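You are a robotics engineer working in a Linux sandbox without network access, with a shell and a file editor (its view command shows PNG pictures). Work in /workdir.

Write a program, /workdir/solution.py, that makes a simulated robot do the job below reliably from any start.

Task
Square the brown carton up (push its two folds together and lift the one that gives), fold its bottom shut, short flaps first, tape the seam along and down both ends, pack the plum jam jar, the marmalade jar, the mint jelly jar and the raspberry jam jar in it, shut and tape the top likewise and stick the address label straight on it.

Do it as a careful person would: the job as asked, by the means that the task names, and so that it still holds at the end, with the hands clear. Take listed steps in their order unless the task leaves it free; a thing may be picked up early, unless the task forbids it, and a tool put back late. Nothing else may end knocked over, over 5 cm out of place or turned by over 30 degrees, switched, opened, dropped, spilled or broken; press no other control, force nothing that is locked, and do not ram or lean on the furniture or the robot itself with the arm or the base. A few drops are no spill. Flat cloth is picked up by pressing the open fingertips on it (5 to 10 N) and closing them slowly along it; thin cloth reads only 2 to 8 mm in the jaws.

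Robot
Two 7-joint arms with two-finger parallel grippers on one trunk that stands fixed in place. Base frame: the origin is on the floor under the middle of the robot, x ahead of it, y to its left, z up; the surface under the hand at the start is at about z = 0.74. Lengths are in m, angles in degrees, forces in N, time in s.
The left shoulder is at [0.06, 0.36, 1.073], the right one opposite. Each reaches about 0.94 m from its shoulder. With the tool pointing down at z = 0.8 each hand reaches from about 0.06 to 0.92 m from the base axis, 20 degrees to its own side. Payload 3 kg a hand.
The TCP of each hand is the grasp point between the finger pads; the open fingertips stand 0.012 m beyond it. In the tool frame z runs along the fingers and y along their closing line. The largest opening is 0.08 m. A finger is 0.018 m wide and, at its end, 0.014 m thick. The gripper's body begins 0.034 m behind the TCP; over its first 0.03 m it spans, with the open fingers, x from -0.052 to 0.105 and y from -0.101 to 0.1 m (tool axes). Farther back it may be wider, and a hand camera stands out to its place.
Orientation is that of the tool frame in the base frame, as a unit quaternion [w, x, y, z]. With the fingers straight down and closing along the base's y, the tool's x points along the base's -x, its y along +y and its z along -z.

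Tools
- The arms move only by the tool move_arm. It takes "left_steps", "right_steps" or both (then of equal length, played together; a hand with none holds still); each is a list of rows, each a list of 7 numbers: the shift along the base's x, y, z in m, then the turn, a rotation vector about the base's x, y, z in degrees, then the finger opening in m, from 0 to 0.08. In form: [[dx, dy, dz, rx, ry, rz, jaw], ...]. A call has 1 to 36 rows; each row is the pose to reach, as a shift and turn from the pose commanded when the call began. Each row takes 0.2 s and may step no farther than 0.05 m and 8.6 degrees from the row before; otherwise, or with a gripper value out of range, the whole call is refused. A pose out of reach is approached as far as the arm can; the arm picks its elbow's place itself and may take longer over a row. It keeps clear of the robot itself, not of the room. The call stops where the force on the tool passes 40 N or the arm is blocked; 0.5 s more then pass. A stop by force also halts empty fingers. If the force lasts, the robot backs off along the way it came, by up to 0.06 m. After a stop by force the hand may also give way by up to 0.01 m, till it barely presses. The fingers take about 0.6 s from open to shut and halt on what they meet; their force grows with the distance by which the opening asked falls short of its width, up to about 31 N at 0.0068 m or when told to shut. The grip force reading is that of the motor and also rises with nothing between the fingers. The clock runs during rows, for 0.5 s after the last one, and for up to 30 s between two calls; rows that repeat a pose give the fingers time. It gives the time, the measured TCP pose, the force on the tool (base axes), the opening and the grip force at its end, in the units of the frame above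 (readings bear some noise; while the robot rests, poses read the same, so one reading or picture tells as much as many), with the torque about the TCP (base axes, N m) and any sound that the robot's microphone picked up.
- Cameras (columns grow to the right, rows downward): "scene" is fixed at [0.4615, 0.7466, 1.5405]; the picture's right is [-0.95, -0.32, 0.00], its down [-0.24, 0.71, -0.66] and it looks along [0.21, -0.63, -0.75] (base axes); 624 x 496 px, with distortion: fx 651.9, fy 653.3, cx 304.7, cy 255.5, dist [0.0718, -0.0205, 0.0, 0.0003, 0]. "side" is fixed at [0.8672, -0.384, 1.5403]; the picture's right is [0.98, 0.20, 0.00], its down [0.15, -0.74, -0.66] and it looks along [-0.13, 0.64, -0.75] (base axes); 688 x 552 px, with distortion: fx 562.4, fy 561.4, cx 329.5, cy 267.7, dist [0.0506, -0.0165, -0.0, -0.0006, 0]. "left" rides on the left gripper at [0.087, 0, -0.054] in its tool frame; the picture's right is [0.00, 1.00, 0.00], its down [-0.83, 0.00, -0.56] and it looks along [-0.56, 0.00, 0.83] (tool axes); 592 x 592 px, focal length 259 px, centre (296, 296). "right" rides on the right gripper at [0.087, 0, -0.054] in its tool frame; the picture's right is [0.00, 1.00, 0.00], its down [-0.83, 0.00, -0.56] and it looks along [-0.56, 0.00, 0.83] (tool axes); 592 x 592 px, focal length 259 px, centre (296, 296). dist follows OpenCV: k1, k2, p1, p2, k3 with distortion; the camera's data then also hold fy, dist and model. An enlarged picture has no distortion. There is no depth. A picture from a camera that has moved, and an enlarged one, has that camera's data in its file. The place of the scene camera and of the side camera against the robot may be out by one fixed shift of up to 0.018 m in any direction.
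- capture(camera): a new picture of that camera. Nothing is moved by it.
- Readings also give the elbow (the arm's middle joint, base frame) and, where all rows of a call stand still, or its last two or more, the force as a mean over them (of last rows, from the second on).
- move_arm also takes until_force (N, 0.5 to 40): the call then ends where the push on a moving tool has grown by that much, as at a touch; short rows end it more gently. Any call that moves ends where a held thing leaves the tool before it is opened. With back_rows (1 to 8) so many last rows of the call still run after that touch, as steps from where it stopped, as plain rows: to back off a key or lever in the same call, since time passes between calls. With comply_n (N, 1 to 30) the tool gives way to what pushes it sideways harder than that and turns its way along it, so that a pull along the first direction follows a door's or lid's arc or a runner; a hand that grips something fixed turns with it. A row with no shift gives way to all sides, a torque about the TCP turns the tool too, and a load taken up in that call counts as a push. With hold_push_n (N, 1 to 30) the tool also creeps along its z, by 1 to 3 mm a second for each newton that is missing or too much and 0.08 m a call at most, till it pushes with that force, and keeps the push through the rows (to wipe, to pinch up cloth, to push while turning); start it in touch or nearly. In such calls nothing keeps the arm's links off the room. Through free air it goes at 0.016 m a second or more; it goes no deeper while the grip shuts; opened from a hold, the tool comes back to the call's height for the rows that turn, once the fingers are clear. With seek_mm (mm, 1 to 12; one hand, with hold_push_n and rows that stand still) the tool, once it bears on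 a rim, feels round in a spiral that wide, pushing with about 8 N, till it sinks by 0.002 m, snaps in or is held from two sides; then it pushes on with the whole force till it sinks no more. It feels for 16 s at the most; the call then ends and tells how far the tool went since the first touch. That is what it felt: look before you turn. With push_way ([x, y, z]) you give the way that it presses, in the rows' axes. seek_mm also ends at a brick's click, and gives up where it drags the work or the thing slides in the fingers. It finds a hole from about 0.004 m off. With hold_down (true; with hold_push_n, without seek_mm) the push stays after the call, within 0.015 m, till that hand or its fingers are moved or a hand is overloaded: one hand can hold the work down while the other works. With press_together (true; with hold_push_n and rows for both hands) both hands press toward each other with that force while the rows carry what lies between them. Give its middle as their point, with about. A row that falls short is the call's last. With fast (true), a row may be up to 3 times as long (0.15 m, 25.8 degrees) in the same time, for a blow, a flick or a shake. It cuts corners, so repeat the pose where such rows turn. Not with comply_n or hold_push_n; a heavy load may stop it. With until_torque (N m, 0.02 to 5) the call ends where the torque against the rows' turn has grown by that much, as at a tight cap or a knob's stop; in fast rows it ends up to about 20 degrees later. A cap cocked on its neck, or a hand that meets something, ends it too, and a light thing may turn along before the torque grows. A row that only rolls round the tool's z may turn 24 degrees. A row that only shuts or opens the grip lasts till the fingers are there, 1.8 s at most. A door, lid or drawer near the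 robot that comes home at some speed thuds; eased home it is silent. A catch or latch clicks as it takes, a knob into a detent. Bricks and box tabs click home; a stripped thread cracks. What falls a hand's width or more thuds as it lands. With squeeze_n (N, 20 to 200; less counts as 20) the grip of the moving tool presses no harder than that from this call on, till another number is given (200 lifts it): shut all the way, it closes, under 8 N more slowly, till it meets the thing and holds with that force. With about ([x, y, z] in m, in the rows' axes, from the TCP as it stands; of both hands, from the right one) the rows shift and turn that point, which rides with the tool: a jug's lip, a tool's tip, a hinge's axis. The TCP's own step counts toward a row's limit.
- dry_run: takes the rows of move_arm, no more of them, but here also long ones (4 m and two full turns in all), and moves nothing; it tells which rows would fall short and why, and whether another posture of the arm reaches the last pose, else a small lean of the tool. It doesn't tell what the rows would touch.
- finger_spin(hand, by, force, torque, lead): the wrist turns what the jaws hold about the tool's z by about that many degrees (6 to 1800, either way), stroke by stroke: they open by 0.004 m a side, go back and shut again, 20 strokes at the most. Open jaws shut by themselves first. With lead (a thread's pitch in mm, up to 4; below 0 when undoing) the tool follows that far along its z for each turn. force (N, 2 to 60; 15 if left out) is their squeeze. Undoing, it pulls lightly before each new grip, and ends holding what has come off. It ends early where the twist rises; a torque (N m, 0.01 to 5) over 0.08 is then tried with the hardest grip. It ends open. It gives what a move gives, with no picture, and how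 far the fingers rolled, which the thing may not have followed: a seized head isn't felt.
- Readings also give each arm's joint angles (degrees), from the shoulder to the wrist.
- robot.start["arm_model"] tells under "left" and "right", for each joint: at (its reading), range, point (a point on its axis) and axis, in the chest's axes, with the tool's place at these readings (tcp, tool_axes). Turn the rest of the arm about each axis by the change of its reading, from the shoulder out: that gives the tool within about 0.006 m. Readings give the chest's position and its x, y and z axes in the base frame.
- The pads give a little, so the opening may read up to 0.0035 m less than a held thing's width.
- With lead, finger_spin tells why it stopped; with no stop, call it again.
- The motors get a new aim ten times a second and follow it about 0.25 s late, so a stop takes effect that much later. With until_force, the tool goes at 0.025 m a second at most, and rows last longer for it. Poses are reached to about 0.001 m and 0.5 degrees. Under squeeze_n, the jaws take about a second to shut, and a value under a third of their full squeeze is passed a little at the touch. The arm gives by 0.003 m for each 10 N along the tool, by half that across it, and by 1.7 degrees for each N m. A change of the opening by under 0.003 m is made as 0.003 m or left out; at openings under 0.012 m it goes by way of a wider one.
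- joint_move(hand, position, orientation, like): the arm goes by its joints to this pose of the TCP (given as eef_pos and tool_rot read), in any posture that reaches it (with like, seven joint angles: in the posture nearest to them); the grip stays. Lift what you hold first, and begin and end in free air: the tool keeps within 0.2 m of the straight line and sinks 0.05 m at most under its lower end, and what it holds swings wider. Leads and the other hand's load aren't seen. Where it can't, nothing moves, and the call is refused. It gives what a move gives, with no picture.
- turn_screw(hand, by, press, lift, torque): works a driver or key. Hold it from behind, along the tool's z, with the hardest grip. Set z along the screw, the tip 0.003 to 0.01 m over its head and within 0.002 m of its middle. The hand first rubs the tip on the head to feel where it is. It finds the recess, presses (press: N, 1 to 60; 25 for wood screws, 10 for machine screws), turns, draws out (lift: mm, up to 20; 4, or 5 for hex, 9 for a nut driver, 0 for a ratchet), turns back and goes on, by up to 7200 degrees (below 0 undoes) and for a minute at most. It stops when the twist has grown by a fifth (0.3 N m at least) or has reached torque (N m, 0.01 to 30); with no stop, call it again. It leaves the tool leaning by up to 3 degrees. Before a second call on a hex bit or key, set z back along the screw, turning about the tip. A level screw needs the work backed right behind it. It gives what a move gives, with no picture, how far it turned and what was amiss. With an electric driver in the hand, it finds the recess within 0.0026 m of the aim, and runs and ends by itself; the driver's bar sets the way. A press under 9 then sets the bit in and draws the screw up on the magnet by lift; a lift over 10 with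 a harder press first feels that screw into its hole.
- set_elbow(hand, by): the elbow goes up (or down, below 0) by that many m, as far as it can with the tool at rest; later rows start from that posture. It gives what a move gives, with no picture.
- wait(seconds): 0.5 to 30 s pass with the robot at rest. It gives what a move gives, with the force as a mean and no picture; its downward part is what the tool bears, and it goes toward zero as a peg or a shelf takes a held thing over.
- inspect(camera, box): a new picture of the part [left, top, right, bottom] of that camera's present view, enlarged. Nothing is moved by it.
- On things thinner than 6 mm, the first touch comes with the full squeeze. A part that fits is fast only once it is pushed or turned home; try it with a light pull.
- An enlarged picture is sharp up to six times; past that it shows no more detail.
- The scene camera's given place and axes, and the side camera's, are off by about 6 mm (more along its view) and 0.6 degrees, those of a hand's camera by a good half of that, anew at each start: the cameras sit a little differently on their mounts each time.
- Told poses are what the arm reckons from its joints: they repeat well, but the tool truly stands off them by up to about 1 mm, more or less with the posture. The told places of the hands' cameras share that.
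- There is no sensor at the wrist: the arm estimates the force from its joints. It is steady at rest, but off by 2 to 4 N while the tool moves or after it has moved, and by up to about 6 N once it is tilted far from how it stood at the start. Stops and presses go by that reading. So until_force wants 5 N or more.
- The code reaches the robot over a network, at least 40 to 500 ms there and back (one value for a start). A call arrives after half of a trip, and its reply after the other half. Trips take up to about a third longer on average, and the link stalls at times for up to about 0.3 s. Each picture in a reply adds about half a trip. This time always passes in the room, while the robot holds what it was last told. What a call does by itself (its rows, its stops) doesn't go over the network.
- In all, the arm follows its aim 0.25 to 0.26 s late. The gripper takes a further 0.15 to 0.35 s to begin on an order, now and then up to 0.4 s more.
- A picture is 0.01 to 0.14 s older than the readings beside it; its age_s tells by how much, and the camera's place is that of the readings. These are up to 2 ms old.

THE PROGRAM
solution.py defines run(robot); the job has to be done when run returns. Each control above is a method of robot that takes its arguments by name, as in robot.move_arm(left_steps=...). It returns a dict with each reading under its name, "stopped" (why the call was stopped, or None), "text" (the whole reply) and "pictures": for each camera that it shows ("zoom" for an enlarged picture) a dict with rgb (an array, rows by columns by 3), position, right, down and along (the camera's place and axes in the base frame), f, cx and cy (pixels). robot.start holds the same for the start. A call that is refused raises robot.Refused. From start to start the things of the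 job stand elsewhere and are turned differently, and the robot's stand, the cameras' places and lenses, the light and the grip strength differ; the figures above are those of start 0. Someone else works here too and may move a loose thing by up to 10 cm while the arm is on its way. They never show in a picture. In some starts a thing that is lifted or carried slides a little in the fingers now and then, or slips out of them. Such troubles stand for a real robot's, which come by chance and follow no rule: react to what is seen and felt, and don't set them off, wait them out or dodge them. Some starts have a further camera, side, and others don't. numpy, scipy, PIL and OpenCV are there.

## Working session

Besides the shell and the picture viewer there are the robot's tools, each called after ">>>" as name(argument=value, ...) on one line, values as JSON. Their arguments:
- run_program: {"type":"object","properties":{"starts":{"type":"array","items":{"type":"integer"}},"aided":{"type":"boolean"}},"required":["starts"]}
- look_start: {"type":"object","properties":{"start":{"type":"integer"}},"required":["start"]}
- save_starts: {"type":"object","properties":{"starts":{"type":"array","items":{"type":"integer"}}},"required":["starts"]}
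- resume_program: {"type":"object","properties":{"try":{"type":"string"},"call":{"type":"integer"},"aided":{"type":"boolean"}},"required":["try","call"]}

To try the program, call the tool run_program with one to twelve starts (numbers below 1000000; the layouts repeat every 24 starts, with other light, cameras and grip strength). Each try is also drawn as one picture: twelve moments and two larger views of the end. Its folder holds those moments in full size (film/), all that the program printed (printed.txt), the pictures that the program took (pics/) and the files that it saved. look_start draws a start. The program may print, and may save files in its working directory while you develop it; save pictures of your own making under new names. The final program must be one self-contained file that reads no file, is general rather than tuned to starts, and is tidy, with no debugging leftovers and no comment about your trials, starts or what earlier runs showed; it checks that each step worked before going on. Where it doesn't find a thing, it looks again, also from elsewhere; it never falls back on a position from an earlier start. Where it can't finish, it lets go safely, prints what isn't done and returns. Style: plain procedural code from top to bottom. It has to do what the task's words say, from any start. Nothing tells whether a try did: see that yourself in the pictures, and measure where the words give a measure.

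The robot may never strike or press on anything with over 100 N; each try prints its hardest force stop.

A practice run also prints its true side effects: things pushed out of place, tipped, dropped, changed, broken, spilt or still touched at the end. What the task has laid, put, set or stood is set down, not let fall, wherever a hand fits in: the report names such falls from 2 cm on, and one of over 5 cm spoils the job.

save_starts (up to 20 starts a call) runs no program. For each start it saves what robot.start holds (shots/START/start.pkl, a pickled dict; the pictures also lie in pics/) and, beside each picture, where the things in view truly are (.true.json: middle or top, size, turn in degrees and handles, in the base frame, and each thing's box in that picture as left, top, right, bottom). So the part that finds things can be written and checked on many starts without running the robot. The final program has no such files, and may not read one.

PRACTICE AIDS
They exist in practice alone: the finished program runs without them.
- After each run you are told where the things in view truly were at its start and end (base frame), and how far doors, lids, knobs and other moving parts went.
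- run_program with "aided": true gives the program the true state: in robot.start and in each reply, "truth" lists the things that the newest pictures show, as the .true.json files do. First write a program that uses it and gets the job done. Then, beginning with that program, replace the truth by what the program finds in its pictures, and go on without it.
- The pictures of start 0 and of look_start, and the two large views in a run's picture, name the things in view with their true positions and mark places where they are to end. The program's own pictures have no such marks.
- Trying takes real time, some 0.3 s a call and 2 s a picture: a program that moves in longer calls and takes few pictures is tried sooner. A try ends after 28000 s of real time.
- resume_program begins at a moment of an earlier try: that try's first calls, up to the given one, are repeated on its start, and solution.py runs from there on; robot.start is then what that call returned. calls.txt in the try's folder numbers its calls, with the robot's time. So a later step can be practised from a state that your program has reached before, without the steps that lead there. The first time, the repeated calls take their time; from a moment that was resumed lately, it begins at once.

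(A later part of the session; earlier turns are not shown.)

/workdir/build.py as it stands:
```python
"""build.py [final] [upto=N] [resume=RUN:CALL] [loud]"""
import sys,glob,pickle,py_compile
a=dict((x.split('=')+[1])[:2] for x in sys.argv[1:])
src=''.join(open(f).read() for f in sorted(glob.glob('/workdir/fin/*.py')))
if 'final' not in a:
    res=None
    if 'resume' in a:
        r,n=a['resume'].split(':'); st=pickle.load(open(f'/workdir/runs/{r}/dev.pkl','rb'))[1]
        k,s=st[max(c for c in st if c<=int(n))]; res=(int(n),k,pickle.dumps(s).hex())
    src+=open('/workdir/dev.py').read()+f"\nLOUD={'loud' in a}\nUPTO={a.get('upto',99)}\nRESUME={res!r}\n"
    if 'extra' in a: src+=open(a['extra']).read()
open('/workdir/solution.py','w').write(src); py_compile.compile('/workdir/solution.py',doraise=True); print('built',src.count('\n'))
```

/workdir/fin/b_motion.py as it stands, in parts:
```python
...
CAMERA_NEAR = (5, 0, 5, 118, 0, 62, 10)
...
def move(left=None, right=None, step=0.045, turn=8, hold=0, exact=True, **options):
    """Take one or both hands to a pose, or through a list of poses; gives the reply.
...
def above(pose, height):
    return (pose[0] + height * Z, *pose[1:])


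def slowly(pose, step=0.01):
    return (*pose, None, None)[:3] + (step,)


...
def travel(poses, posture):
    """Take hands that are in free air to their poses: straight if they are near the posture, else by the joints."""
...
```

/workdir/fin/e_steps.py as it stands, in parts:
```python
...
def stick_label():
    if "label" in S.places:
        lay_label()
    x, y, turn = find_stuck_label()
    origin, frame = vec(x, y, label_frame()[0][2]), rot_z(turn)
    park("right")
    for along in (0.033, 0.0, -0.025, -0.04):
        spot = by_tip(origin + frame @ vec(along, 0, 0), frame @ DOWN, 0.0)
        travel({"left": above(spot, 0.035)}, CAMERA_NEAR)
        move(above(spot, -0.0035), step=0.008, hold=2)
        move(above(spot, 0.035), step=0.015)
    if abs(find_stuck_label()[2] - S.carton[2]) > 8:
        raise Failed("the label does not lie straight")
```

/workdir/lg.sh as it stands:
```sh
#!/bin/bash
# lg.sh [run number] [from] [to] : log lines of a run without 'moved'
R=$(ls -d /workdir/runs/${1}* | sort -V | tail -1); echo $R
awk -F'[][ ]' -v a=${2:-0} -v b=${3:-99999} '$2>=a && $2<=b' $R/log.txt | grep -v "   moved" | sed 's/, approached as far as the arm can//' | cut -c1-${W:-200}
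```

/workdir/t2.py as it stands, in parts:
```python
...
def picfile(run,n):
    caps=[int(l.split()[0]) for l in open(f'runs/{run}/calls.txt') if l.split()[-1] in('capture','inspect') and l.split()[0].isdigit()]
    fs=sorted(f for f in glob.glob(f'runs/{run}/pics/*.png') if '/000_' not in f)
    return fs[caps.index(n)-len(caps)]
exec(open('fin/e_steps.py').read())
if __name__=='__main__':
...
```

View /workdir/runs/074_start0/film.png

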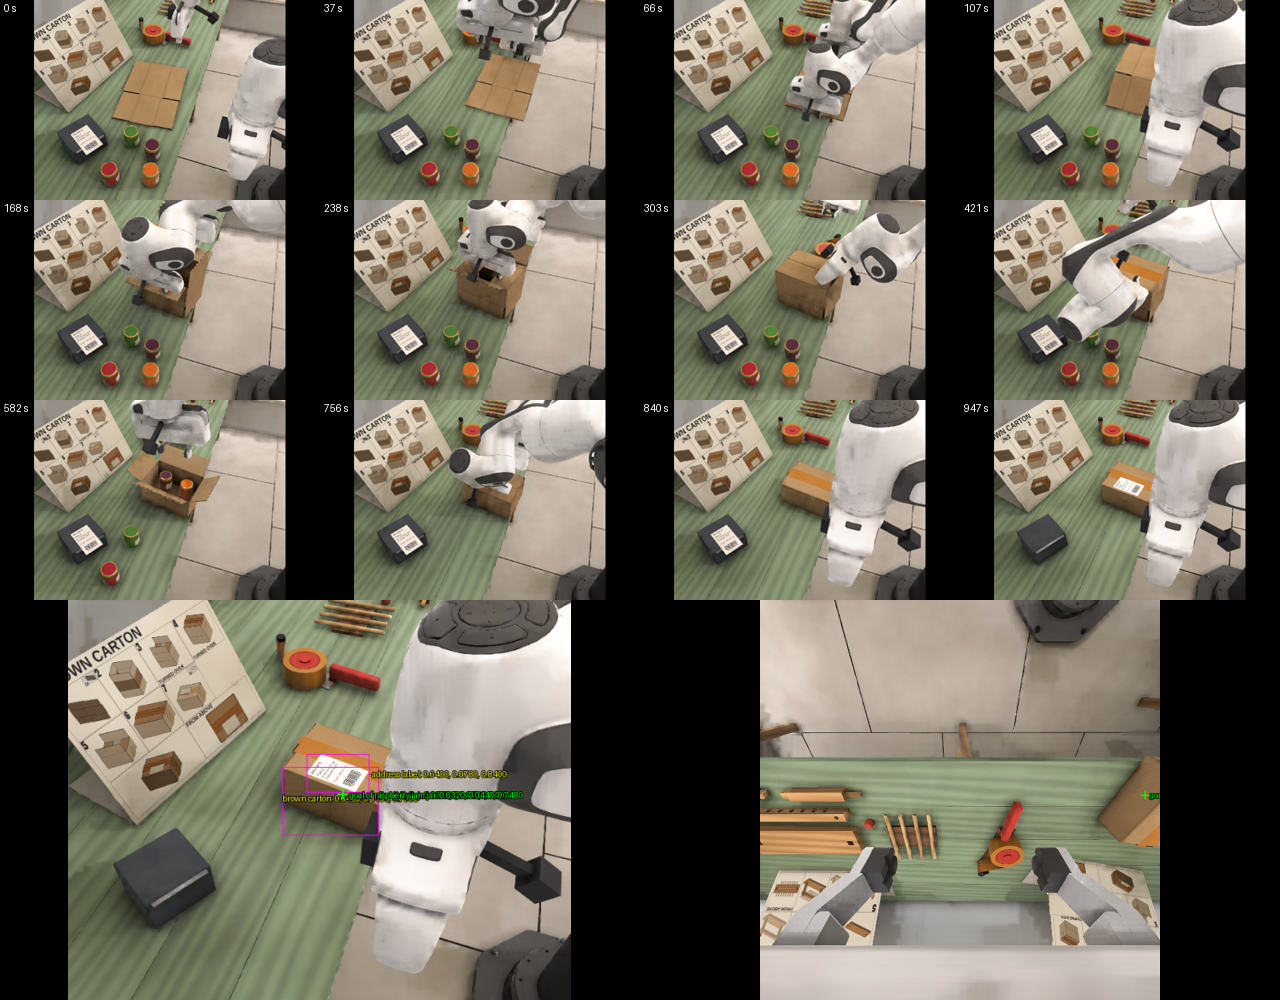

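```bash
cd /workdir; W=230 ./lg.sh 074_start6 305 330; grep "   moved red" runs/074_start6/log.txt | tail -5; W=230 ./lg.sh 074_start9 372 430
```

```text
/workdir/runs/074_start6
[305 771s] FIT standing [0.639 0.04 ] [-12.  91.  87.  87.  54.  53.] 0.9 T[0.652 0.111 0.79 ] y-12.0 t90 in[0.638, 0.041, 0.748] btf=52 bw=92 fbf=90 ftf=52 ltf=88 lw=88 rtf=88 rw=88
[305 771s] ===== taping the top
[306 771s] lay_tape:1091 r[ 0.638 -0.2    1.1  ] F[-1  1 -1] w0.0800
[307 773s] lay_tape:1091 r[ 0.458 -0.46   1.1  ] F[0 0 1] w0.0800
[308 777s] lay_tape:1092 l[0.586 0.082 0.983] F[-1  2 -1] w0.0800 q[ 99  21 -64 135  42   5 -11]
[309 781s] lay_tape:1093 l[0.586 0.051 0.943] F[-2  2  0] w0.0500
[310 782s] lay_tape:1094 l[0.586 0.051 0.855] F[ 0  2 14] w0.0295
[311 785s] look_at_gun:987 r[ 0.72  -0.265  0.91 ] F[-1  1 -1] w0.0500
[312 788s] GUN [ 0.791 -0.235  3.015] [32.   8.7] 3.0
[313 788s] grip_gun:999 r[ 0.72  -0.266  0.77 ] F[-1  1  0] w0.0500
[314 791s] grip_gun:1000 r[ 0.721 -0.265  0.77 ] F[-4  2  4] w0.0220 g31
[315 793s] tape_far_end:1065 r[ 0.687 -0.253  0.92 ] F[2 0 0] w0.0000 g24 stopped in row 9 (right hand): the held thing left the tool; the commanded pose is now the measured one
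[316 796s] let_go:1399 l[0.586 0.051 0.86 ] F[0 2 4] w0.0398 r[ 0.687 -0.253  0.92 ] F[2 0 0] w0.0300
[317 798s] let_go:1400 l[0.563 0.055 0.89 ] F[2 0 0] w0.0403 r[ 0.687 -0.274  0.954] F[ 2  1 -1] w0.0300
[318 800s] let_go:1401 l[0.563 0.056 1.03 ] F[ 0  1 -1] w0.0402 r[ 0.689 -0.275  1.093] F[ 0  1 -1] w0.0300
[319 802s] let_go:1401 l[0.563 0.2   1.097] F[0 2 1] w0.0402 r[ 0.648 -0.275  1.1  ] F[1 0 1] w0.0300
[320 804s] side_views:606 l[0.639 0.23  1.1  ] F[ 2  3 -1] w0.0402 q[  7   5   1 109  20  64 -91]
[321 810s] side_views:606 r[ 0.639 -0.15   1.1  ] F[ 0  0 -2] w0.0300 q[  5   8  11 106  18  62 -82]
[322 813s] side_views:606 l[0.639 0.23  1.1  ] F[ 2  2 -1] w0.0800 r[ 0.639 -0.15   1.1  ] F[ 0  0 -1] w0.0796
[324 815s] FIT standing [0.639 0.041] [-12.  91.  88.  86.  52.  53.] 0.78 T[0.652 0.111 0.79 ] y-12.0 t90 in[0.638, 0.041, 0.748] btf=52 bw=92 fbf=90 ftf=52 ltf=88 lw=88 rtf=88 rw=88
[325 815s] lay_tape:1091 r[ 0.638 -0.2    1.1  ] F[ 2  2 -2] w0.0796
[326 817s] lay_tape:1091 r[ 0.458 -0.46   1.1  ] F[-1  0  0] w0.0796
[327 821s] lay_tape:1092 l[0.585 0.082 0.983] F[0 2 0] w0.0800 q[100  22 -65 135  43   5 -12]
[328 825s] lay_tape:1093 l[0.585 0.051 0.943] F[-1  2  0] w0.0500
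[329 826s] lay_tape:1094 l[0.586 0.051 0.855] F[-1  3 14] w0.0293
[330 830s] look_at_gun:987 r[ 0.72  -0.265  0.909] F[-1  1  0] w0.0496
[134 342s]    moved red tape gun [0.695, 0.045, 1.061] 167.0 -> [0.456, 0.081, 0.991] -9.0 90
[135 350s]    moved red tape gun [0.456, 0.081, 0.991] -9.0 -> [0.458, 0.08, 0.969] -9.0 90
[136 352s]    moved red tape gun [0.458, 0.08, 0.969] -9.0 -> [0.486, 0.071, 0.988] -7.0 90
[137 354s]    moved red tape gun [0.486, 0.071, 0.988] -7.0 -> [0.76, -0.245, 0.769] 3.0 0
[317 798s]    moved red tape gun [0.76, -0.246, 0.769] 3.0 -> [0.694, -0.286, 0.786] -37.0 90
/workdir/runs/074_start9
[372 800s] pick_label:1322 l[0.75  0.395 0.994] F[ 0 -2  0] w0.0002 g43
[373 803s] lay_label:1348 l[0.639 0.061 0.979] F[-1 -1  1] w0.0002 g43
[374 805s] lay_label:1349 l[0.639 0.062 0.918] F[-2 -2  2] w0.0002 g44
[375 807s] lay_label:1350 l[0.609 0.067 0.864] F[-4  0 12] w0.0002 g43
[376 811s] lay_label:1353 l[0.609 0.067 0.865] F[ 0 -3  2] w0.0200
[377 813s] lay_label:1354 l[0.549 0.078 0.878] F[ 0 -2  1] w0.0204
[378 816s] lay_label:1355 l[0.509 0.085 0.968] F[ 0 -4  1] w0.0204
[379 818s] side_views:605 l[0.509 0.086 1.1  ] F[-1 -1  0] w0.0204 r[ 0.625 -0.044  0.992] F[-1 -1  2] w0.0600
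[380 819s] side_views:605 l[0.509 0.2   1.1  ] F[-2 -1  2] w0.0204 r[ 0.625 -0.201  1.101] F[-1 -2  0] w0.0600
[381 820s] side_views:606 l[0.638 0.217 1.1  ] F[-2 -2  3] w0.0204 q[  7   6   2 109  20  64 -89]
[382 826s] side_views:606 r[ 0.638 -0.162  1.101] F[ 0 -1  0] w0.0600 q[  4   7  11 107  18  62 -83]
[383 828s] side_views:606 l[0.638 0.217 1.101] F[ 1 -2  2] w0.0800 r[ 0.638 -0.163  1.101] F[ 0 -1  0] w0.0800
[385 829s] FIT standing [0.634 0.031] [-8. 91. 80. 81. 84. 77.] 0.81 T[0.643 0.102 0.79 ] y-8.0 t90 in[0.633, 0.031, 0.748] btf=90 bw=92 fbf=90 ftf=90 ltf=90 lw=88 rtf=90 rw=88
[385 829s] LABEL [ 0.641  0.065 -7.563] ([0.641, 0.065, 0.84], -8.0, 0)
[386 829s] stick_label:1372 r[ 0.638 -0.2    1.101] F[ 0 -1  0] w0.0800
[387 830s] stick_label:1372 r[ 0.457 -0.46   1.101] F[-1 -1  1] w0.0800
[388 833s] stick_label:1375 l[0.673 0.06  0.886] F[ 0 -2  0] w0.0000 g33
[389 836s] stick_label:1376 l[0.673 0.061 0.852] F[-3  0  8] w0.0000 g33
[390 838s] stick_label:1377 l[0.673 0.061 0.886] F[ 1 -3  1] w0.0000 g33
[391 839s] stick_label:1375 l[0.64  0.065 0.886] F[-1 -3 -1] w0.0000 g33
[392 840s] stick_label:1376 l[0.64  0.065 0.852] F[-2  0  9] w0.0000 g33
[393 842s] stick_label:1377 l[0.64  0.066 0.886] F[ 0 -2  0] w0.0000 g33
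[394 843s] stick_label:1375 l[0.616 0.069 0.886] F[-1 -2  0] w0.0000 g33
[395 844s] stick_label:1376 l[0.616 0.069 0.853] F[ 0 -1  4] w0.0000 stops so far: 1, the hardest at 40 N stopped in row 6 (left hand): the force on the tool passed its limit at 40 N (the readings are from after the stop); the com
[396 846s] let_go:1399 l[0.616 0.069 0.853] F[ 0 -2  2] w0.0300 r[ 0.458 -0.46   1.101] F[-1  0  2] w0.0800 stops so far: 1, the hardest at 40 N
[397 848s] let_go:1400 l[0.616 0.069 0.893] F[ 1 -2 -1] w0.0300 r[ 0.458 -0.46   1.141] F[-1 -1 -1] w0.0800 stops so far: 1, the hardest at 40 N
[398 849s] let_go:1401 l[0.615 0.069 1.033] F[-1 -2  1] w0.0300 r[ 0.458 -0.46   1.141] F[-1 -1  1] w0.0800 stops so far: 1, the hardest at 40 N
[399 850s] let_go:1401 l[0.615 0.2   1.101] F[-1 -4  1] w0.0300 r[ 0.458 -0.461  1.14 ] F[ 0 -2  1] w0.0800 stops so far: 1, the hardest at 40 N
[400 852s] side_views:606 l[0.634 0.221 1.101] F[ 0 -3  2] w0.0796 r[ 0.634 -0.159  1.1  ] F[ 0 -1  2] w0.0800 stops so far: 1, the hardest at 40 N
[402 855s] FIT standing [0.634 0.03 ] [-8. 91. 81. 82. 83. 76.] 0.79 T[0.643 0.101 0.79 ] y-8.0 t90 in[0.633, 0.03, 0.748] bbf=90 btf=90 bw=92 ftf=90 ltf=90 lw=88 rtf=90 rw=88
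[403 855s] side_views:605 l[0.634 0.221 1.101] F[-2 -3  3] w0.0796 r[ 0.634 -0.2    1.1  ] F[ 0 -2  1] w0.0800 stops so far: 1, the hardest at 40 N
[404 857s] side_views:606 l[0.634 0.22  1.101] F[ 0 -2 -1] w0.0796 r[ 0.634 -0.161  1.101] F[-1 -1  1] w0.0800 stops so far: 1, the hardest at 40 N
[406 858s] FIT standing [0.634 0.03 ] [-8. 91. 82. 82. 83. 76.] 0.78 T[0.643 0.101 0.79 ] y-8.0 t90 in[0.633, 0.03, 0.748] btf=90 bw=92 fbf=90 ftf=90 ltf=90 lw=88 rtf=90 rw=88
[406 858s] LABEL [ 0.641  0.064 -7.81 ] ([0.641, 0.064, 0.84], -8.0, 0)
[407 858s] stick_label:1372 r[ 0.634 -0.201  1.1  ] F[ 0 -2  2] w0.0800 stops so far: 1, the hardest at 40 N
[408 859s] stick_label:1372 r[ 0.458 -0.461  1.101] F[-1 -1  1] w0.0800 stops so far: 1, the hardest at 40 N
[409 862s] stick_label:1375 l[0.673 0.059 0.886] F[-1 -1  2] w0.0000 g34 stops so far: 1, the hardest at 40 N
[410 866s] stick_label:1376 l[0.673 0.059 0.852] F[-4 -2  7] w0.0000 g33 stops so far: 1, the hardest at 40 N
[411 868s] stick_label:1377 l[0.673 0.059 0.886] F[-1 -2  0] w0.0000 g33 stops so far: 1, the hardest at 40 N
[412 869s] stick_label:1375 l[0.64  0.064 0.886] F[ 0 -3  0] w0.0000 g33 stops so far: 1, the hardest at 40 N
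[413 870s] stick_label:1376 l[0.64  0.064 0.852] F[-4  1 12] w0.0000 g33 stops so far: 1, the hardest at 40 N
[414 872s] stick_label:1377 l[0.64  0.064 0.886] F[-3 -1  0] w0.0000 g33 stops so far: 1, the hardest at 40 N
[415 873s] stick_label:1375 l[0.616 0.067 0.886] F[ 0 -4  0] w0.0000 g33 stops so far: 1, the hardest at 40 N
[416 874s] stick_label:1376 l[0.616 0.068 0.852] F[-5  0 10] w0.0000 g33 stops so far: 1, the hardest at 40 N
[417 876s] stick_label:1377 l[0.615 0.068 0.886] F[ 1 -2 -1] w0.0000 g33 stops so far: 1, the hardest at 40 N
[418 877s] stick_label:1375 l[0.6   0.07  0.886] F[ 0 -2  0] w0.0000 g33 stops so far: 1, the hardest at 40 N
[419 878s] stick_label:1376 l[0.601 0.07  0.852] F[-8  1 11] w0.0000 g32 stops so far: 1, the hardest at 40 N
[420 880s] stick_label:1377 l[0.601 0.069 0.886] F[ 0 -3  0] w0.0000 g33 stops so far: 1, the hardest at 40 N
[421 881s] side_views:605 l[0.601 0.07  1.026] F[-1 -2  1] w0.0000 g33 r[ 0.458 -0.461  1.101] F[ 0 -1  0] w0.0800 stops so far: 1, the hardest at 40 N
[422 882s] side_views:605 l[0.601 0.201 1.101] F[ 0 -4  0] w0.0000 g33 r[ 0.458 -0.461  1.101] F[-1 -1  0] w0.0800 stops so far: 1, the hardest at 40 N
[423 883s] side_views:606 l[0.634 0.22  1.1  ] F[-1 -1  1] w0.0800 r[ 0.634 -0.16   1.101] F[-1  0  2] w0.0800 stops so far: 1, the hardest at 40 N
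[425 886s] FIT standing [0.634 0.03 ] [-8. 91. 80. 81. 83. 74.] 0.79 T[0.643 0.101 0.79 ] y-8.0 t90 in[0.633, 0.03, 0.748] bbf=90 btf=90 bw=92 fbf=90 ftf=90 ltf=90 lw=88 rtf=90 rw=88
[425 886s] LABEL [ 0.641  0.065 -7.737] ([0.641, 0.064, 0.84], -8.0, 0)
[426 886s] let_go:1399 l[0.634 0.22  1.101] F[-1 -1  1] w0.0800 r[ 0.634 -0.161  1.101] F[-1 -1  2] w0.0800 stops so far: 1, the hardest at 40 N
[427 888s] let_go:1400 l[0.634 0.232 1.138] F[-1 -4  1] w0.0800 r[ 0.633 -0.174  1.139] F[ 0 -1  2] w0.0800 stops so far: 1, the hardest at 40 N
[428 889s] let_go:1401 l[0.634 0.232 1.138] F[-2 -4  1] w0.0800 r[ 0.633 -0.2    1.138] F[-1  0  1] w0.0800 stops so far: 1, the hardest at 40 N
[429 890s] work:1449 l[0.458 0.46  1.101] F[ 0 -3  0] w0.0800 r[ 0.457 -0.461  1.1  ] F[-1 -1  2] w0.0800 stops so far: 1, the hardest at 40 N
[429 893s] END
```

```bash
cd /workdir; cat > t4.py <<'E'
from t2 import *
run='074_start6'
caps=[int(l.split()[0]) for l in open(f'runs/{run}/calls.txt') if l.split()[-1]=='capture']
print([c for c in caps if c>320][:12])
fs=[picfile(run,c) for c in caps if c>320][1:5]
print(fs)
ims=[Image.open(f).convert('RGB').crop((0,0,592,420)) for f in fs]
b=Image.open('start0/pics/000_scene.png').convert('RGB').crop((0,20,260,300)).resize((780,840),Image.LANCZOS)
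W=Image.new('RGB',(592*2+780,840))
for i,m in enumerate(ims): W.paste(m,(592*(i%2),420*(i//2)))
W.paste(b,(1184,0)); W.save('v/a.png')
E
python3 t4.py
```

```text
[323, 324, 331, 335, 337, 340, 347, 348, 355, 359, 361, 364]
['runs/074_start6/pics/372_right.png', 'runs/074_start6/pics/380_right.png', 'runs/074_start6/pics/384_right.png', 'runs/074_start6/pics/386_right.png']
```

View /workdir/v/a.png

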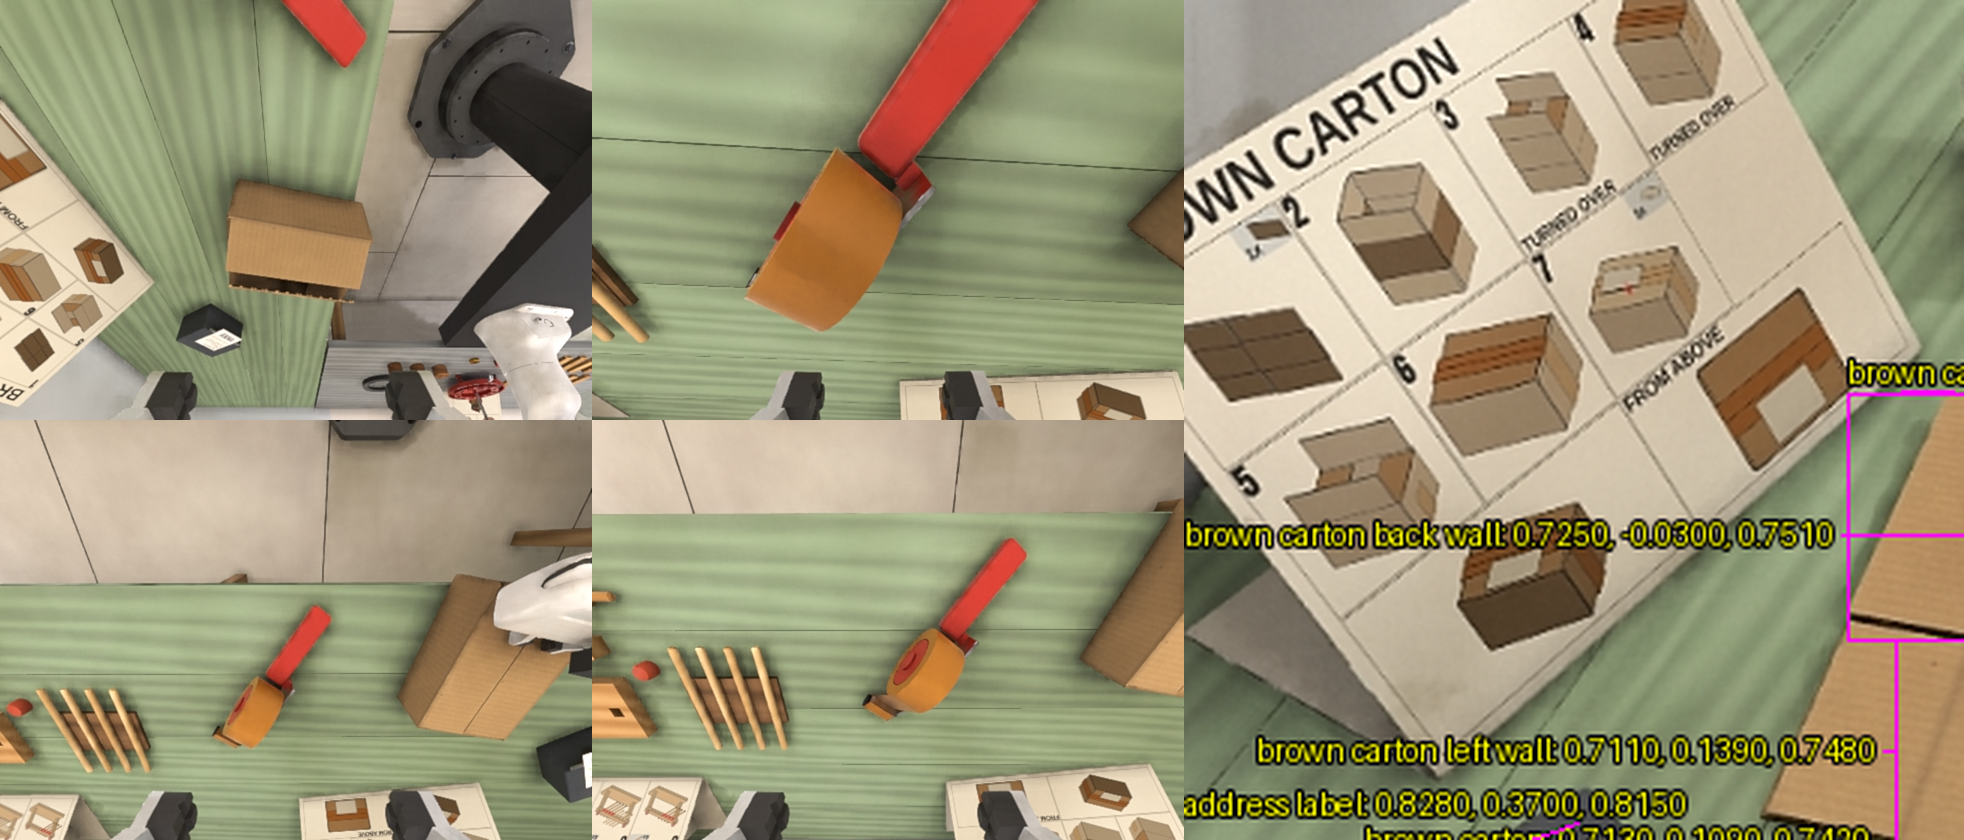

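```bash
cd /workdir; python3 - <<'E'
s=open('fin/e_steps.py').read()
s=s.replace("""        travel({"left": above(spot, 0.035)}, CAMERA_NEAR)
        move(above(spot, -0.0035), step=0.008, hold=2)
        move(above(spot, 0.035), step=0.015)
""","""        travel({"left": above(spot, 0.035)}, CAMERA_NEAR)
        move([above(spot, 0.008), *[slowly(above(spot, -0.003), 0.003)] * 3, above(spot, 0.035)], step=0.014)
""")
open('fin/e_steps.py','w').write(s)
E
python3 build.py
```

```text
built 1543
```

>>> run_program(starts=[1,5,15,4,7,8], aided=true)

```text
start 1: the program ran to its end; ended at 653 s after 267 calls; force stops 0; side effects: none; picture: runs/075_start1/film.png
truly, at the start (base frame, m): brown carton middle [0.721, 0.101, 0.742], turned -106.0 degrees; plum jam jar middle [0.608, 0.306, 0.773], turned -110.0 degrees; brown carton inside top [0.68, 0.113, 0.813], turned -106.0 degrees; marmalade jar middle [0.595, 0.445, 0.773], turned -72.0 degrees; mint jelly jar middle [0.713, 0.305, 0.773], turned -44.0 degrees; raspberry jam jar middle [0.694, 0.443, 0.773], turned -74.0 degrees; address label middle [0.828, 0.434, 0.815], turned -122.0 degrees; brown carton back bottom flap middle [0.603, -0.011, 0.751], turned to 0.0 degrees (shut 90.0, open 0.0); brown carton right bottom flap middle [0.598, -0.041, 0.744], turned to -0.0 degrees (shut 90.0, open 0.0); brown carton back wall middle [0.683, -0.033, 0.751], turned to 178.0 degrees (shut 90.0, open 0.0); brown carton front bottom flap middle [0.64, 0.124, 0.742], turned to 0.0 degrees (shut 90.0, open 0.0); brown carton back top flap middle [0.764, -0.056, 0.751], turned to 0.0 degrees (shut 90.0, open 0.0); brown carton left bottom flap middle [0.652, 0.152, 0.748], turned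 to 0.0 degrees (shut 90.0, open 0.0); brown carton left wall middle [0.729, 0.13, 0.748], turned to 2.0 degrees (shut 90.0, open 0.0); pressing block middle [0.28, 0.64, 0.758], turned 0.0 degrees; brown carton front top flap middle [0.802, 0.079, 0.742], turned to 0.0 degrees (shut 90.0, open 0.0)
truly, at the end (base frame, m): brown carton middle [0.622, 0.137, 0.859], turned 172.0 degrees; plum jam jar middle [0.608, 0.306, 0.773], turned -110.0 degrees; marmalade jar middle [0.595, 0.445, 0.773], turned -72.0 degrees; mint jelly jar middle [0.713, 0.305, 0.773], turned -44.0 degrees; raspberry jam jar middle [0.694, 0.443, 0.773], turned -74.0 degrees; address label middle [0.828, 0.434, 0.815], turned -122.0 degrees; brown carton front bottom flap middle [0.619, 0.109, 0.929], turned to 52.7 degrees (shut 90.0, open 0.0); brown carton right bottom flap middle [0.545, 0.074, 0.904], turned to 88.2 degrees (shut 90.0, open 0.0)
truly, parts that move: brown carton back bottom flap turns from 90 (shut) to 0 (open) degrees: 0 at the start, -89.2 to 90.3 on the way, 52.7 at the end; brown carton right bottom flap turns from 90 (shut) to 0 (open) degrees: -0 at the start, -0 to 111.6 on the way, 88.2 at the end; brown carton back wall turns from 90 (shut) to 0 (open) degrees: 178 at the start, 45.7 to 178 on the way, 91.7 at the end; brown carton front bottom flap turns from 90 (shut) to 0 (open) degrees: 0 at the start, -89.6 to 90.3 on the way, 52.7 at the end; brown carton back top flap turns from 90 (shut) to 0 (open) degrees: 0 at the start, -1.1 to 1.8 on the way, 0.6 at the end; brown carton left bottom flap turns from 90 (shut) to 0 (open) degrees: 0 at the start, 0 to 111.9 on the way, 88.2 at the end; brown carton left wall turns from 90 (shut) to 0 (open)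 degrees: 2 at the start, 2 to 134.3 on the way, 88.3 at the end; brown carton front top flap turns from 90 (shut) to 0 (open) degrees: 0 at the start, -0.4 to 3.9 on the way, 1.5 at the end
Trouble while taping the bottom: the tape did not take on the far end.
Trouble while taping the bottom: the tape did not take on the far end.
Trouble while taping the bottom: the tape did not take on the far end.
Trouble while taping the bottom: the tape did not take on the far end.
Trouble while taping the bottom: the tape does not take.
Trouble while taping the bottom: the tape does not take.
Not done: taping the bottom, turning the carton over, packing the jars, folding the top shut, taping the top, sticking the label on
[267 653s] END

start 5: the program ran to its end; ended at 970 s after 422 calls; force stops 0; side effects: none; picture: runs/075_start5/film.png
truly, at the start (base frame, m): brown carton middle [0.757, 0.146, 0.742], turned -92.0 degrees; plum jam jar middle [0.604, 0.28, 0.773], turned -70.0 degrees; brown carton inside top [0.715, 0.147, 0.813], turned -92.0 degrees; marmalade jar middle [0.613, 0.396, 0.773], turned -91.0 degrees; mint jelly jar middle [0.722, 0.291, 0.773], turned -83.0 degrees; raspberry jam jar middle [0.724, 0.413, 0.773], turned -49.0 degrees; address label middle [0.841, 0.377, 0.815], turned -120.0 degrees; brown carton back bottom flap middle [0.668, 0.008, 0.751], turned to 0.0 degrees (shut 90.0, open 0.0); brown carton right bottom flap middle [0.671, -0.022, 0.744], turned to -0.0 degrees (shut 90.0, open 0.0); brown carton front bottom flap middle [0.673, 0.148, 0.742], turned to 0.0 degrees (shut 90.0, open 0.0); brown carton left bottom flap middle [0.678, 0.178, 0.748], turned to 0.0 degrees (shut 90.0, open 0.0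); brown carton back wall middle [0.752, 0.006, 0.751], turned to 178.0 degrees (shut 90.0, open 0.0); pressing block middle [0.28, 0.64, 0.758], turned 0.0 degrees; brown carton right wall middle [0.751, -0.025, 0.744], turned to 2.0 degrees (shut 90.0, open 0.0)
truly, at the end (base frame, m): brown carton middle [0.652, 0.1, 0.79], turned -12.0 degrees; plum jam jar middle [0.681, -0.012, 0.781], turned -73.0 degrees; brown carton inside top [0.637, 0.03, 0.748], turned -12.0 degrees; marmalade jar middle [0.586, 0.01, 0.781], turned -94.0 degrees; mint jelly jar middle [0.693, 0.049, 0.781], turned -65.0 degrees; raspberry jam jar middle [0.599, 0.07, 0.781], turned -32.0 degrees; address label middle [0.648, 0.062, 0.84], turned -102.0 degrees
truly, parts that move: brown carton back bottom flap turns from 90 (shut) to 0 (open) degrees: 0 at the start, -89.2 to 90.4 on the way, 90 at the end; brown carton right bottom flap turns from 90 (shut) to 0 (open) degrees: -0 at the start, -0.6 to 110.7 on the way, 89.7 at the end; brown carton front bottom flap turns from 90 (shut) to 0 (open) degrees: 0 at the start, -88.9 to 90.3 on the way, 90 at the end; brown carton left bottom flap turns from 90 (shut) to 0 (open) degrees: 0 at the start, 0 to 112.3 on the way, 89.7 at the end; brown carton back wall turns from 90 (shut) to 0 (open) degrees: 178 at the start, 46.2 to 178 on the way, 92.5 at the end; brown carton right wall turns from 90 (shut) to 0 (open) degrees: 2 at the start, 2 to 133.8 on the way, 87.5 at the end; brown carton left wall turns from 90 (shut) to 0 (open) degrees: 2 at the start, 2 to 133.8 on the way, 87.5 at the end; brown carton left top flap turns from 90 (shut) to 0 (open) degrees: 0 at the start, -96.8 to 99.8 on the way, 89.9 at the end
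Trouble while taping the bottom: the tape did not take on the far end.
[422 970s] END

start 15: the program ran to its end; ended at 898 s after 390 calls; force stops 0; side effects: none; picture: runs/075_start15/film.png
truly, at the start (base frame, m): brown carton middle [0.655, 0.083, 0.742], turned -68.0 degrees; plum jam jar middle [0.609, 0.301, 0.773], turned -117.0 degrees; brown carton inside top [0.616, 0.067, 0.813], turned -68.0 degrees; marmalade jar middle [0.609, 0.454, 0.773], turned -72.0 degrees; mint jelly jar middle [0.719, 0.313, 0.773], turned -111.0 degrees; raspberry jam jar middle [0.719, 0.403, 0.773], turned -80.0 degrees; address label middle [0.865, 0.343, 0.815], turned -98.0 degrees; brown carton back bottom flap middle [0.629, -0.078, 0.751], turned to 0.0 degrees (shut 90.0, open 0.0); brown carton front bottom flap middle [0.577, 0.052, 0.742], turned to 0.0 degrees (shut 90.0, open 0.0); brown carton left bottom flap middle [0.569, 0.081, 0.748], turned to 0.0 degrees (shut 90.0, open 0.0); brown carton back wall middle [0.707, -0.047, 0.751], turned to 178.0 degrees (shut 90.0, open 0.0); brown carton right bottom flap middle [0.644, -0.104, 0.744], turned to -0.0 degrees (shut 90.0, open 0.0); brown carton left wall middle [0.644, 0.111, 0.748], turned to 2.0 degrees (shut 90.0, open 0.0); brown carton right wall middle [0.718, -0.075, 0.744], turned to 2.0 degrees (shut 90.0, open 0.0); brown carton back top flap middle [0.785, -0.016, 0.751], turned to 0.0 degrees (shut 90.0, open 0.0); brown carton left top flap middle [0.718, 0.141, 0.748], turned to 0.0 degrees (shut 90.0, open 0.0)
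truly, at the end (base frame, m): brown carton middle [0.644, 0.114, 0.79], turned -10.0 degrees; plum jam jar middle [0.677, 0.004, 0.781], turned -115.0 degrees; brown carton inside top [0.631, 0.043, 0.748], turned -10.0 degrees; marmalade jar middle [0.583, 0.019, 0.781], turned -70.0 degrees; mint jelly jar middle [0.686, 0.066, 0.781], turned -89.0 degrees; raspberry jam jar middle [0.595, 0.083, 0.781], turned -59.0 degrees; address label middle [0.642, 0.076, 0.84], turned -100.0 degrees
truly, parts that move: brown carton back bottom flap turns from 90 (shut) to 0 (open) degrees: 0 at the start, -90.4 to 90.4 on the way, 90 at the end; brown carton front bottom flap turns from 90 (shut) to 0 (open) degrees: 0 at the start, -89.7 to 90.3 on the way, 90 at the end; brown carton left bottom flap turns from 90 (shut) to 0 (open) degrees: 0 at the start, 0 to 112.6 on the way, 89.7 at the end; brown carton back wall turns from 90 (shut) to 0 (open) degrees: 178 at the start, 45.6 to 178 on the way, 92.7 at the end; brown carton right bottom flap turns from 90 (shut) to 0 (open) degrees: -0 at the start, -0.3 to 111.8 on the way, 89.7 at the end; brown carton left wall turns from 90 (shut) to 0 (open) degrees: 2 at the start, 2 to 134.4 on the way, 87.3 at the end; brown carton right wall turns from 90 (shut) to 0 (open) degrees: 2 at the start, 2 to 134.4 on the way, 87.3 at the end; brown carton back top flap turns from 90 (shut) to 0 (open) degrees: 0 at the start, -89.7 to 90.4 on the way, 90.2 at the end
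[390 898s] END

start 4: the program ran to its end; ended at 596 s after 264 calls; force stops 0; side effects: none; picture: runs/075_start4/film.png
truly, at the start (base frame, m): brown carton middle [0.665, 0.106, 0.742], turned -73.0 degrees; plum jam jar middle [0.612, 0.321, 0.773], turned -81.0 degrees; brown carton inside top [0.625, 0.093, 0.813], turned -73.0 degrees; marmalade jar middle [0.612, 0.409, 0.773], turned -108.0 degrees; mint jelly jar middle [0.712, 0.279, 0.773], turned -79.0 degrees; raspberry jam jar middle [0.719, 0.43, 0.773], turned -84.0 degrees; address label middle [0.825, 0.388, 0.815], turned -116.0 degrees; brown carton back wall middle [0.706, -0.028, 0.751], turned to 178.0 degrees (shut 90.0, open 0.0); brown carton back bottom flap middle [0.626, -0.053, 0.751], turned to 0.0 degrees (shut 90.0, open 0.0); brown carton right wall middle [0.715, -0.057, 0.744], turned to 2.0 degrees (shut 90.0, open 0.0); brown carton right bottom flap middle [0.639, -0.081, 0.744], turned to -0.0 degrees (shut 90.0, open 0.0); brown carton back top flap middle [0.786, -0.003, 0.751], turned to 0.0 degrees (shut 90.0, open 0.0); brown carton front bottom flap middle [0.585, 0.081, 0.742], turned to 0.0 degrees (shut 90.0, open 0.0); brown carton left wall middle [0.656, 0.134, 0.748], turned to 2.0 degrees (shut 90.0, open 0.0); brown carton left bottom flap middle [0.58, 0.111, 0.748], turned to 0.0 degrees (shut 90.0, open 0.0); brown carton right top flap middle [0.791, -0.033, 0.744], turned to -0.0 degrees (shut 90.0, open 0.0)
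truly, at the end (base frame, m): brown carton middle [0.758, 0.079, 0.79], turned -15.0 degrees; plum jam jar middle [0.612, 0.321, 0.773], turned -81.0 degrees; brown carton inside top [0.739, 0.01, 0.748], turned -15.0 degrees; marmalade jar middle [0.612, 0.409, 0.773], turned -108.0 degrees; mint jelly jar middle [0.712, 0.279, 0.773], turned -79.0 degrees; raspberry jam jar middle [0.719, 0.43, 0.773], turned -84.0 degrees; address label middle [0.825, 0.388, 0.815], turned -116.0 degrees
truly, parts that move: brown carton back wall turns from 90 (shut) to 0 (open) degrees: 178 at the start, 45.9 to 178 on the way, 92.7 at the end; brown carton back bottom flap turns from 90 (shut) to 0 (open) degrees: 0 at the start, -88.6 to 90.4 on the way, 90.2 at the end; brown carton right wall turns from 90 (shut) to 0 (open) degrees: 2 at the start, 2 to 134.1 on the way, 87.3 at the end; brown carton right bottom flap turns from 90 (shut) to 0 (open) degrees: -0 at the start, -0.8 to 111.3 on the way, 89.9 at the end; brown carton back top flap turns from 90 (shut) to 0 (open) degrees: 0 at the start, -89.4 to 1.6 on the way, -51.4 at the end; brown carton front bottom flap turns from 90 (shut) to 0 (open) degrees: 0 at the start, -90.2 to 90.3 on the way, 90.2 at the end; brown carton left wall turns from 90 (shut) to 0 (open) degrees: 2 at the start, 2 to 134.1 on the way, 87.3 at the end; brown carton left bottom flap turns from 90 (shut) to 0 (open) degrees: 0 at the start, 0 to 112.6 on the way, 89.9 at the end
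Trouble while packing the jars: the short flaps do not stay open.
[217] splay_short:877 left hand out of reach: row 3 (row 3: the arm would meet the other arm; short by 0.024 m and 0.0 degrees)
[219] side_views:605 right hand out of reach: row 2 (row 2: the arm is stretched; short by 0.023 m and 0.0 degrees)
Trouble while packing the jars: the short flaps do not stay open.
[232 546s] REFUSED joint_move it found no way there; nothing moved
Trouble while packing the jars: the right arm cannot change its posture: it found no way there; nothing moved.
[241 560s] REFUSED joint_move it found no way there; nothing moved
Trouble while packing the jars: the right arm cannot change its posture: it found no way there; nothing moved.
[250 574s] REFUSED joint_move it found no way there; nothing moved
Trouble while packing the jars: the right arm cannot change its posture: it found no way there; nothing moved.
[259 586s] REFUSED joint_move it found no way there; nothing moved
Trouble while packing the jars: the right arm cannot change its posture: it found no way there; nothing moved.
Not done: packing the jars, folding the top shut, taping the top, sticking the label on
[264 596s] END

start 7: the program ran to its end; ended at 624 s after 252 calls; force stops 0; side effects: none; picture: runs/075_start7/film.png
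truly, at the start (base frame, m): brown carton middle [0.725, 0.113, 0.742], turned -90.0 degrees; plum jam jar middle [0.61, 0.32, 0.773], turned -90.0 degrees; brown carton inside top [0.683, 0.112, 0.813], turned -90.0 degrees; marmalade jar middle [0.62, 0.425, 0.773], turned -95.0 degrees; mint jelly jar middle [0.726, 0.309, 0.773], turned -54.0 degrees; raspberry jam jar middle [0.731, 0.436, 0.773], turned -84.0 degrees; address label middle [0.837, 0.304, 0.815], turned -85.0 degrees; brown carton back bottom flap middle [0.643, -0.028, 0.751], turned to 0.0 degrees (shut 90.0, open 0.0); brown carton back wall middle [0.726, -0.027, 0.751], turned to 178.0 degrees (shut 90.0, open 0.0); brown carton right bottom flap middle [0.647, -0.058, 0.744], turned to -0.0 degrees (shut 90.0, open 0.0); brown carton right wall middle [0.727, -0.058, 0.744], turned to 2.0 degrees (shut 90.0, open 0.0); brown carton front bottom flap middle [0.641, 0.112, 0.742], turned to 0.0 degrees (shut 90.0, open 0.0); brown carton left bottom flap middle [0.645, 0.142, 0.748], turned to 0.0 degrees (shut 90.0, open 0.0); brown carton back top flap middle [0.81, -0.027, 0.751], turned to 0.0 degrees (shut 90.0, open 0.0); brown carton left wall middle [0.725, 0.143, 0.748], turned to 2.0 degrees (shut 90.0, open 0.0); brown carton right top flap middle [0.807, -0.057, 0.744], turned to -0.0 degrees (shut 90.0, open 0.0)
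truly, at the end (base frame, m): brown carton middle [0.59, 0.141, 0.859], turned -173.0 degrees; plum jam jar middle [0.61, 0.32, 0.773], turned -90.0 degrees; marmalade jar middle [0.62, 0.425, 0.773], turned -95.0 degrees; mint jelly jar middle [0.726, 0.309, 0.773], turned -54.0 degrees; raspberry jam jar middle [0.731, 0.436, 0.773], turned -84.0 degrees; address label middle [0.837, 0.304, 0.815], turned -85.0 degrees; brown carton front bottom flap middle [0.593, 0.113, 0.929], turned to 52.7 degrees (shut 90.0, open 0.0)
truly, parts that move: brown carton back bottom flap turns from 90 (shut) to 0 (open) degrees: 0 at the start, -89.9 to 90.3 on the way, 52.6 at the end; brown carton back wall turns from 90 (shut) to 0 (open) degrees: 178 at the start, 46.3 to 178 on the way, 91.6 at the end; brown carton right bottom flap turns from 90 (shut) to 0 (open) degrees: -0 at the start, -0.1 to 110.8 on the way, 88.1 at the end; brown carton right wall turns from 90 (shut) to 0 (open) degrees: 2 at the start, 2 to 133.7 on the way, 88.4 at the end; brown carton front bottom flap turns from 90 (shut) to 0 (open) degrees: 0 at the start, -88.7 to 90.3 on the way, 52.7 at the end; brown carton left bottom flap turns from 90 (shut) to 0 (open) degrees: 0 at the start, 0 to 112.2 on the way, 88.1 at the end; brown carton back top flap turns from 90 (shut) to 0 (open) degrees: 0 at the start, -1.4 to 1.8 on the way, 1.5 at the end; brown carton left wall turns from 90 (shut) to 0 (open) degrees: 2 at the start, 2 to 133.7 on the way, 88.4 at the end
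Trouble while taping the bottom: the tape did not take on the far end.
Trouble while taping the bottom: the tape did not take on the far end.
Trouble while taping the bottom: the tape did not take on the far end.
Trouble while taping the bottom: the tape did not take on the far end.
Trouble while taping the bottom: the tape does not take.
Trouble while taping the bottom: the tape does not take.
Not done: taping the bottom, turning the carton over, packing the jars, folding the top shut, taping the top, sticking the label on
[252 624s] END

start 8: the program ran to its end; ended at 715 s after 338 calls; force stops 0; side effects: none; picture: runs/075_start8/film.png
truly, at the start (base frame, m): brown carton middle [0.73, 0.097, 0.742], turned -97.0 degrees; plum jam jar middle [0.599, 0.331, 0.773], turned -105.0 degrees; brown carton inside top [0.688, 0.103, 0.813], turned -97.0 degrees; marmalade jar middle [0.618, 0.438, 0.773], turned -78.0 degrees; mint jelly jar middle [0.691, 0.301, 0.773], turned -84.0 degrees; raspberry jam jar middle [0.704, 0.416, 0.773], turned -57.0 degrees; address label middle [0.822, 0.361, 0.815], turned -108.0 degrees; brown carton back bottom flap middle [0.629, -0.031, 0.751], turned to 0.0 degrees (shut 90.0, open 0.0); brown carton right bottom flap middle [0.629, -0.061, 0.744], turned to -0.0 degrees (shut 90.0, open 0.0); brown carton back wall middle [0.713, -0.042, 0.751], turned to 178.0 degrees (shut 90.0, open 0.0); brown carton front bottom flap middle [0.647, 0.108, 0.742], turned to 0.0 degrees (shut 90.0, open 0.0); brown carton right wall middle [0.709, -0.072, 0.744], turned to 2.0 degrees (shut 90.0, open 0.0); brown carton left bottom flap middle [0.655, 0.137, 0.748], turned to 0.0 degrees (shut 90.0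, open 0.0); brown carton left wall middle [0.734, 0.127, 0.748], turned to 2.0 degrees (shut 90.0, open 0.0); brown carton back top flap middle [0.796, -0.052, 0.751], turned to 0.0 degrees (shut 90.0, open 0.0); brown carton right top flap middle [0.788, -0.081, 0.744], turned to -0.0 degrees (shut 90.0, open 0.0)
truly, at the end (base frame, m): brown carton middle [0.652, 0.108, 0.79], turned -13.0 degrees; plum jam jar middle [0.679, -0.004, 0.781], turned -108.0 degrees; brown carton inside top [0.636, 0.038, 0.748], turned -13.0 degrees; marmalade jar middle [0.585, 0.017, 0.781], turned -111.0 degrees; mint jelly jar middle [0.691, 0.301, 0.773], turned -84.0 degrees; raspberry jam jar middle [0.704, 0.416, 0.773], turned -57.0 degrees; address label middle [0.822, 0.361, 0.815], turned -108.0 degrees; pressing block middle [0.28, 0.64, 0.758], turned 0.0 degrees
truly, parts that move: brown carton back bottom flap turns from 90 (shut) to 0 (open) degrees: 0 at the start, -89.1 to 90.3 on the way, 90.2 at the end; brown carton right bottom flap turns from 90 (shut) to 0 (open) degrees: -0 at the start, -0.3 to 111.5 on the way, 89.9 at the end; brown carton back wall turns from 90 (shut) to 0 (open) degrees: 178 at the start, 46 to 178 on the way, 92.7 at the end; brown carton front bottom flap turns from 90 (shut) to 0 (open) degrees: 0 at the start, -88.7 to 90.3 on the way, 90.2 at the end; brown carton right wall turns from 90 (shut) to 0 (open) degrees: 2 at the start, 2 to 134 on the way, 87.3 at the end; brown carton left bottom flap turns from 90 (shut) to 0 (open) degrees: 0 at the start, 0 to 111.6 on the way, 89.9 at the end; brown carton left wall turns from 90 (shut) to 0 (open) degrees: 2 at the start, 2 to 134 on the way, 87.3 at the end; brown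 carton back top flap turns from 90 (shut) to 0 (open) degrees: 0 at the start, -89.4 to 2.3 on the way, -51.5 at the end
Trouble while packing the jars: the marmalade jar does not stand in the carton.
Trouble while packing the jars: the marmalade jar is nowhere to be seen.
Trouble while packing the jars: the marmalade jar is nowhere to be seen.
Trouble while packing the jars: the marmalade jar is nowhere to be seen.
Trouble while packing the jars: the marmalade jar is nowhere to be seen.
Trouble while packing the jars: the marmalade jar is nowhere to be seen.
Not done: packing the jars, folding the top shut, taping the top, sticking the label on
[338 715s] END
```

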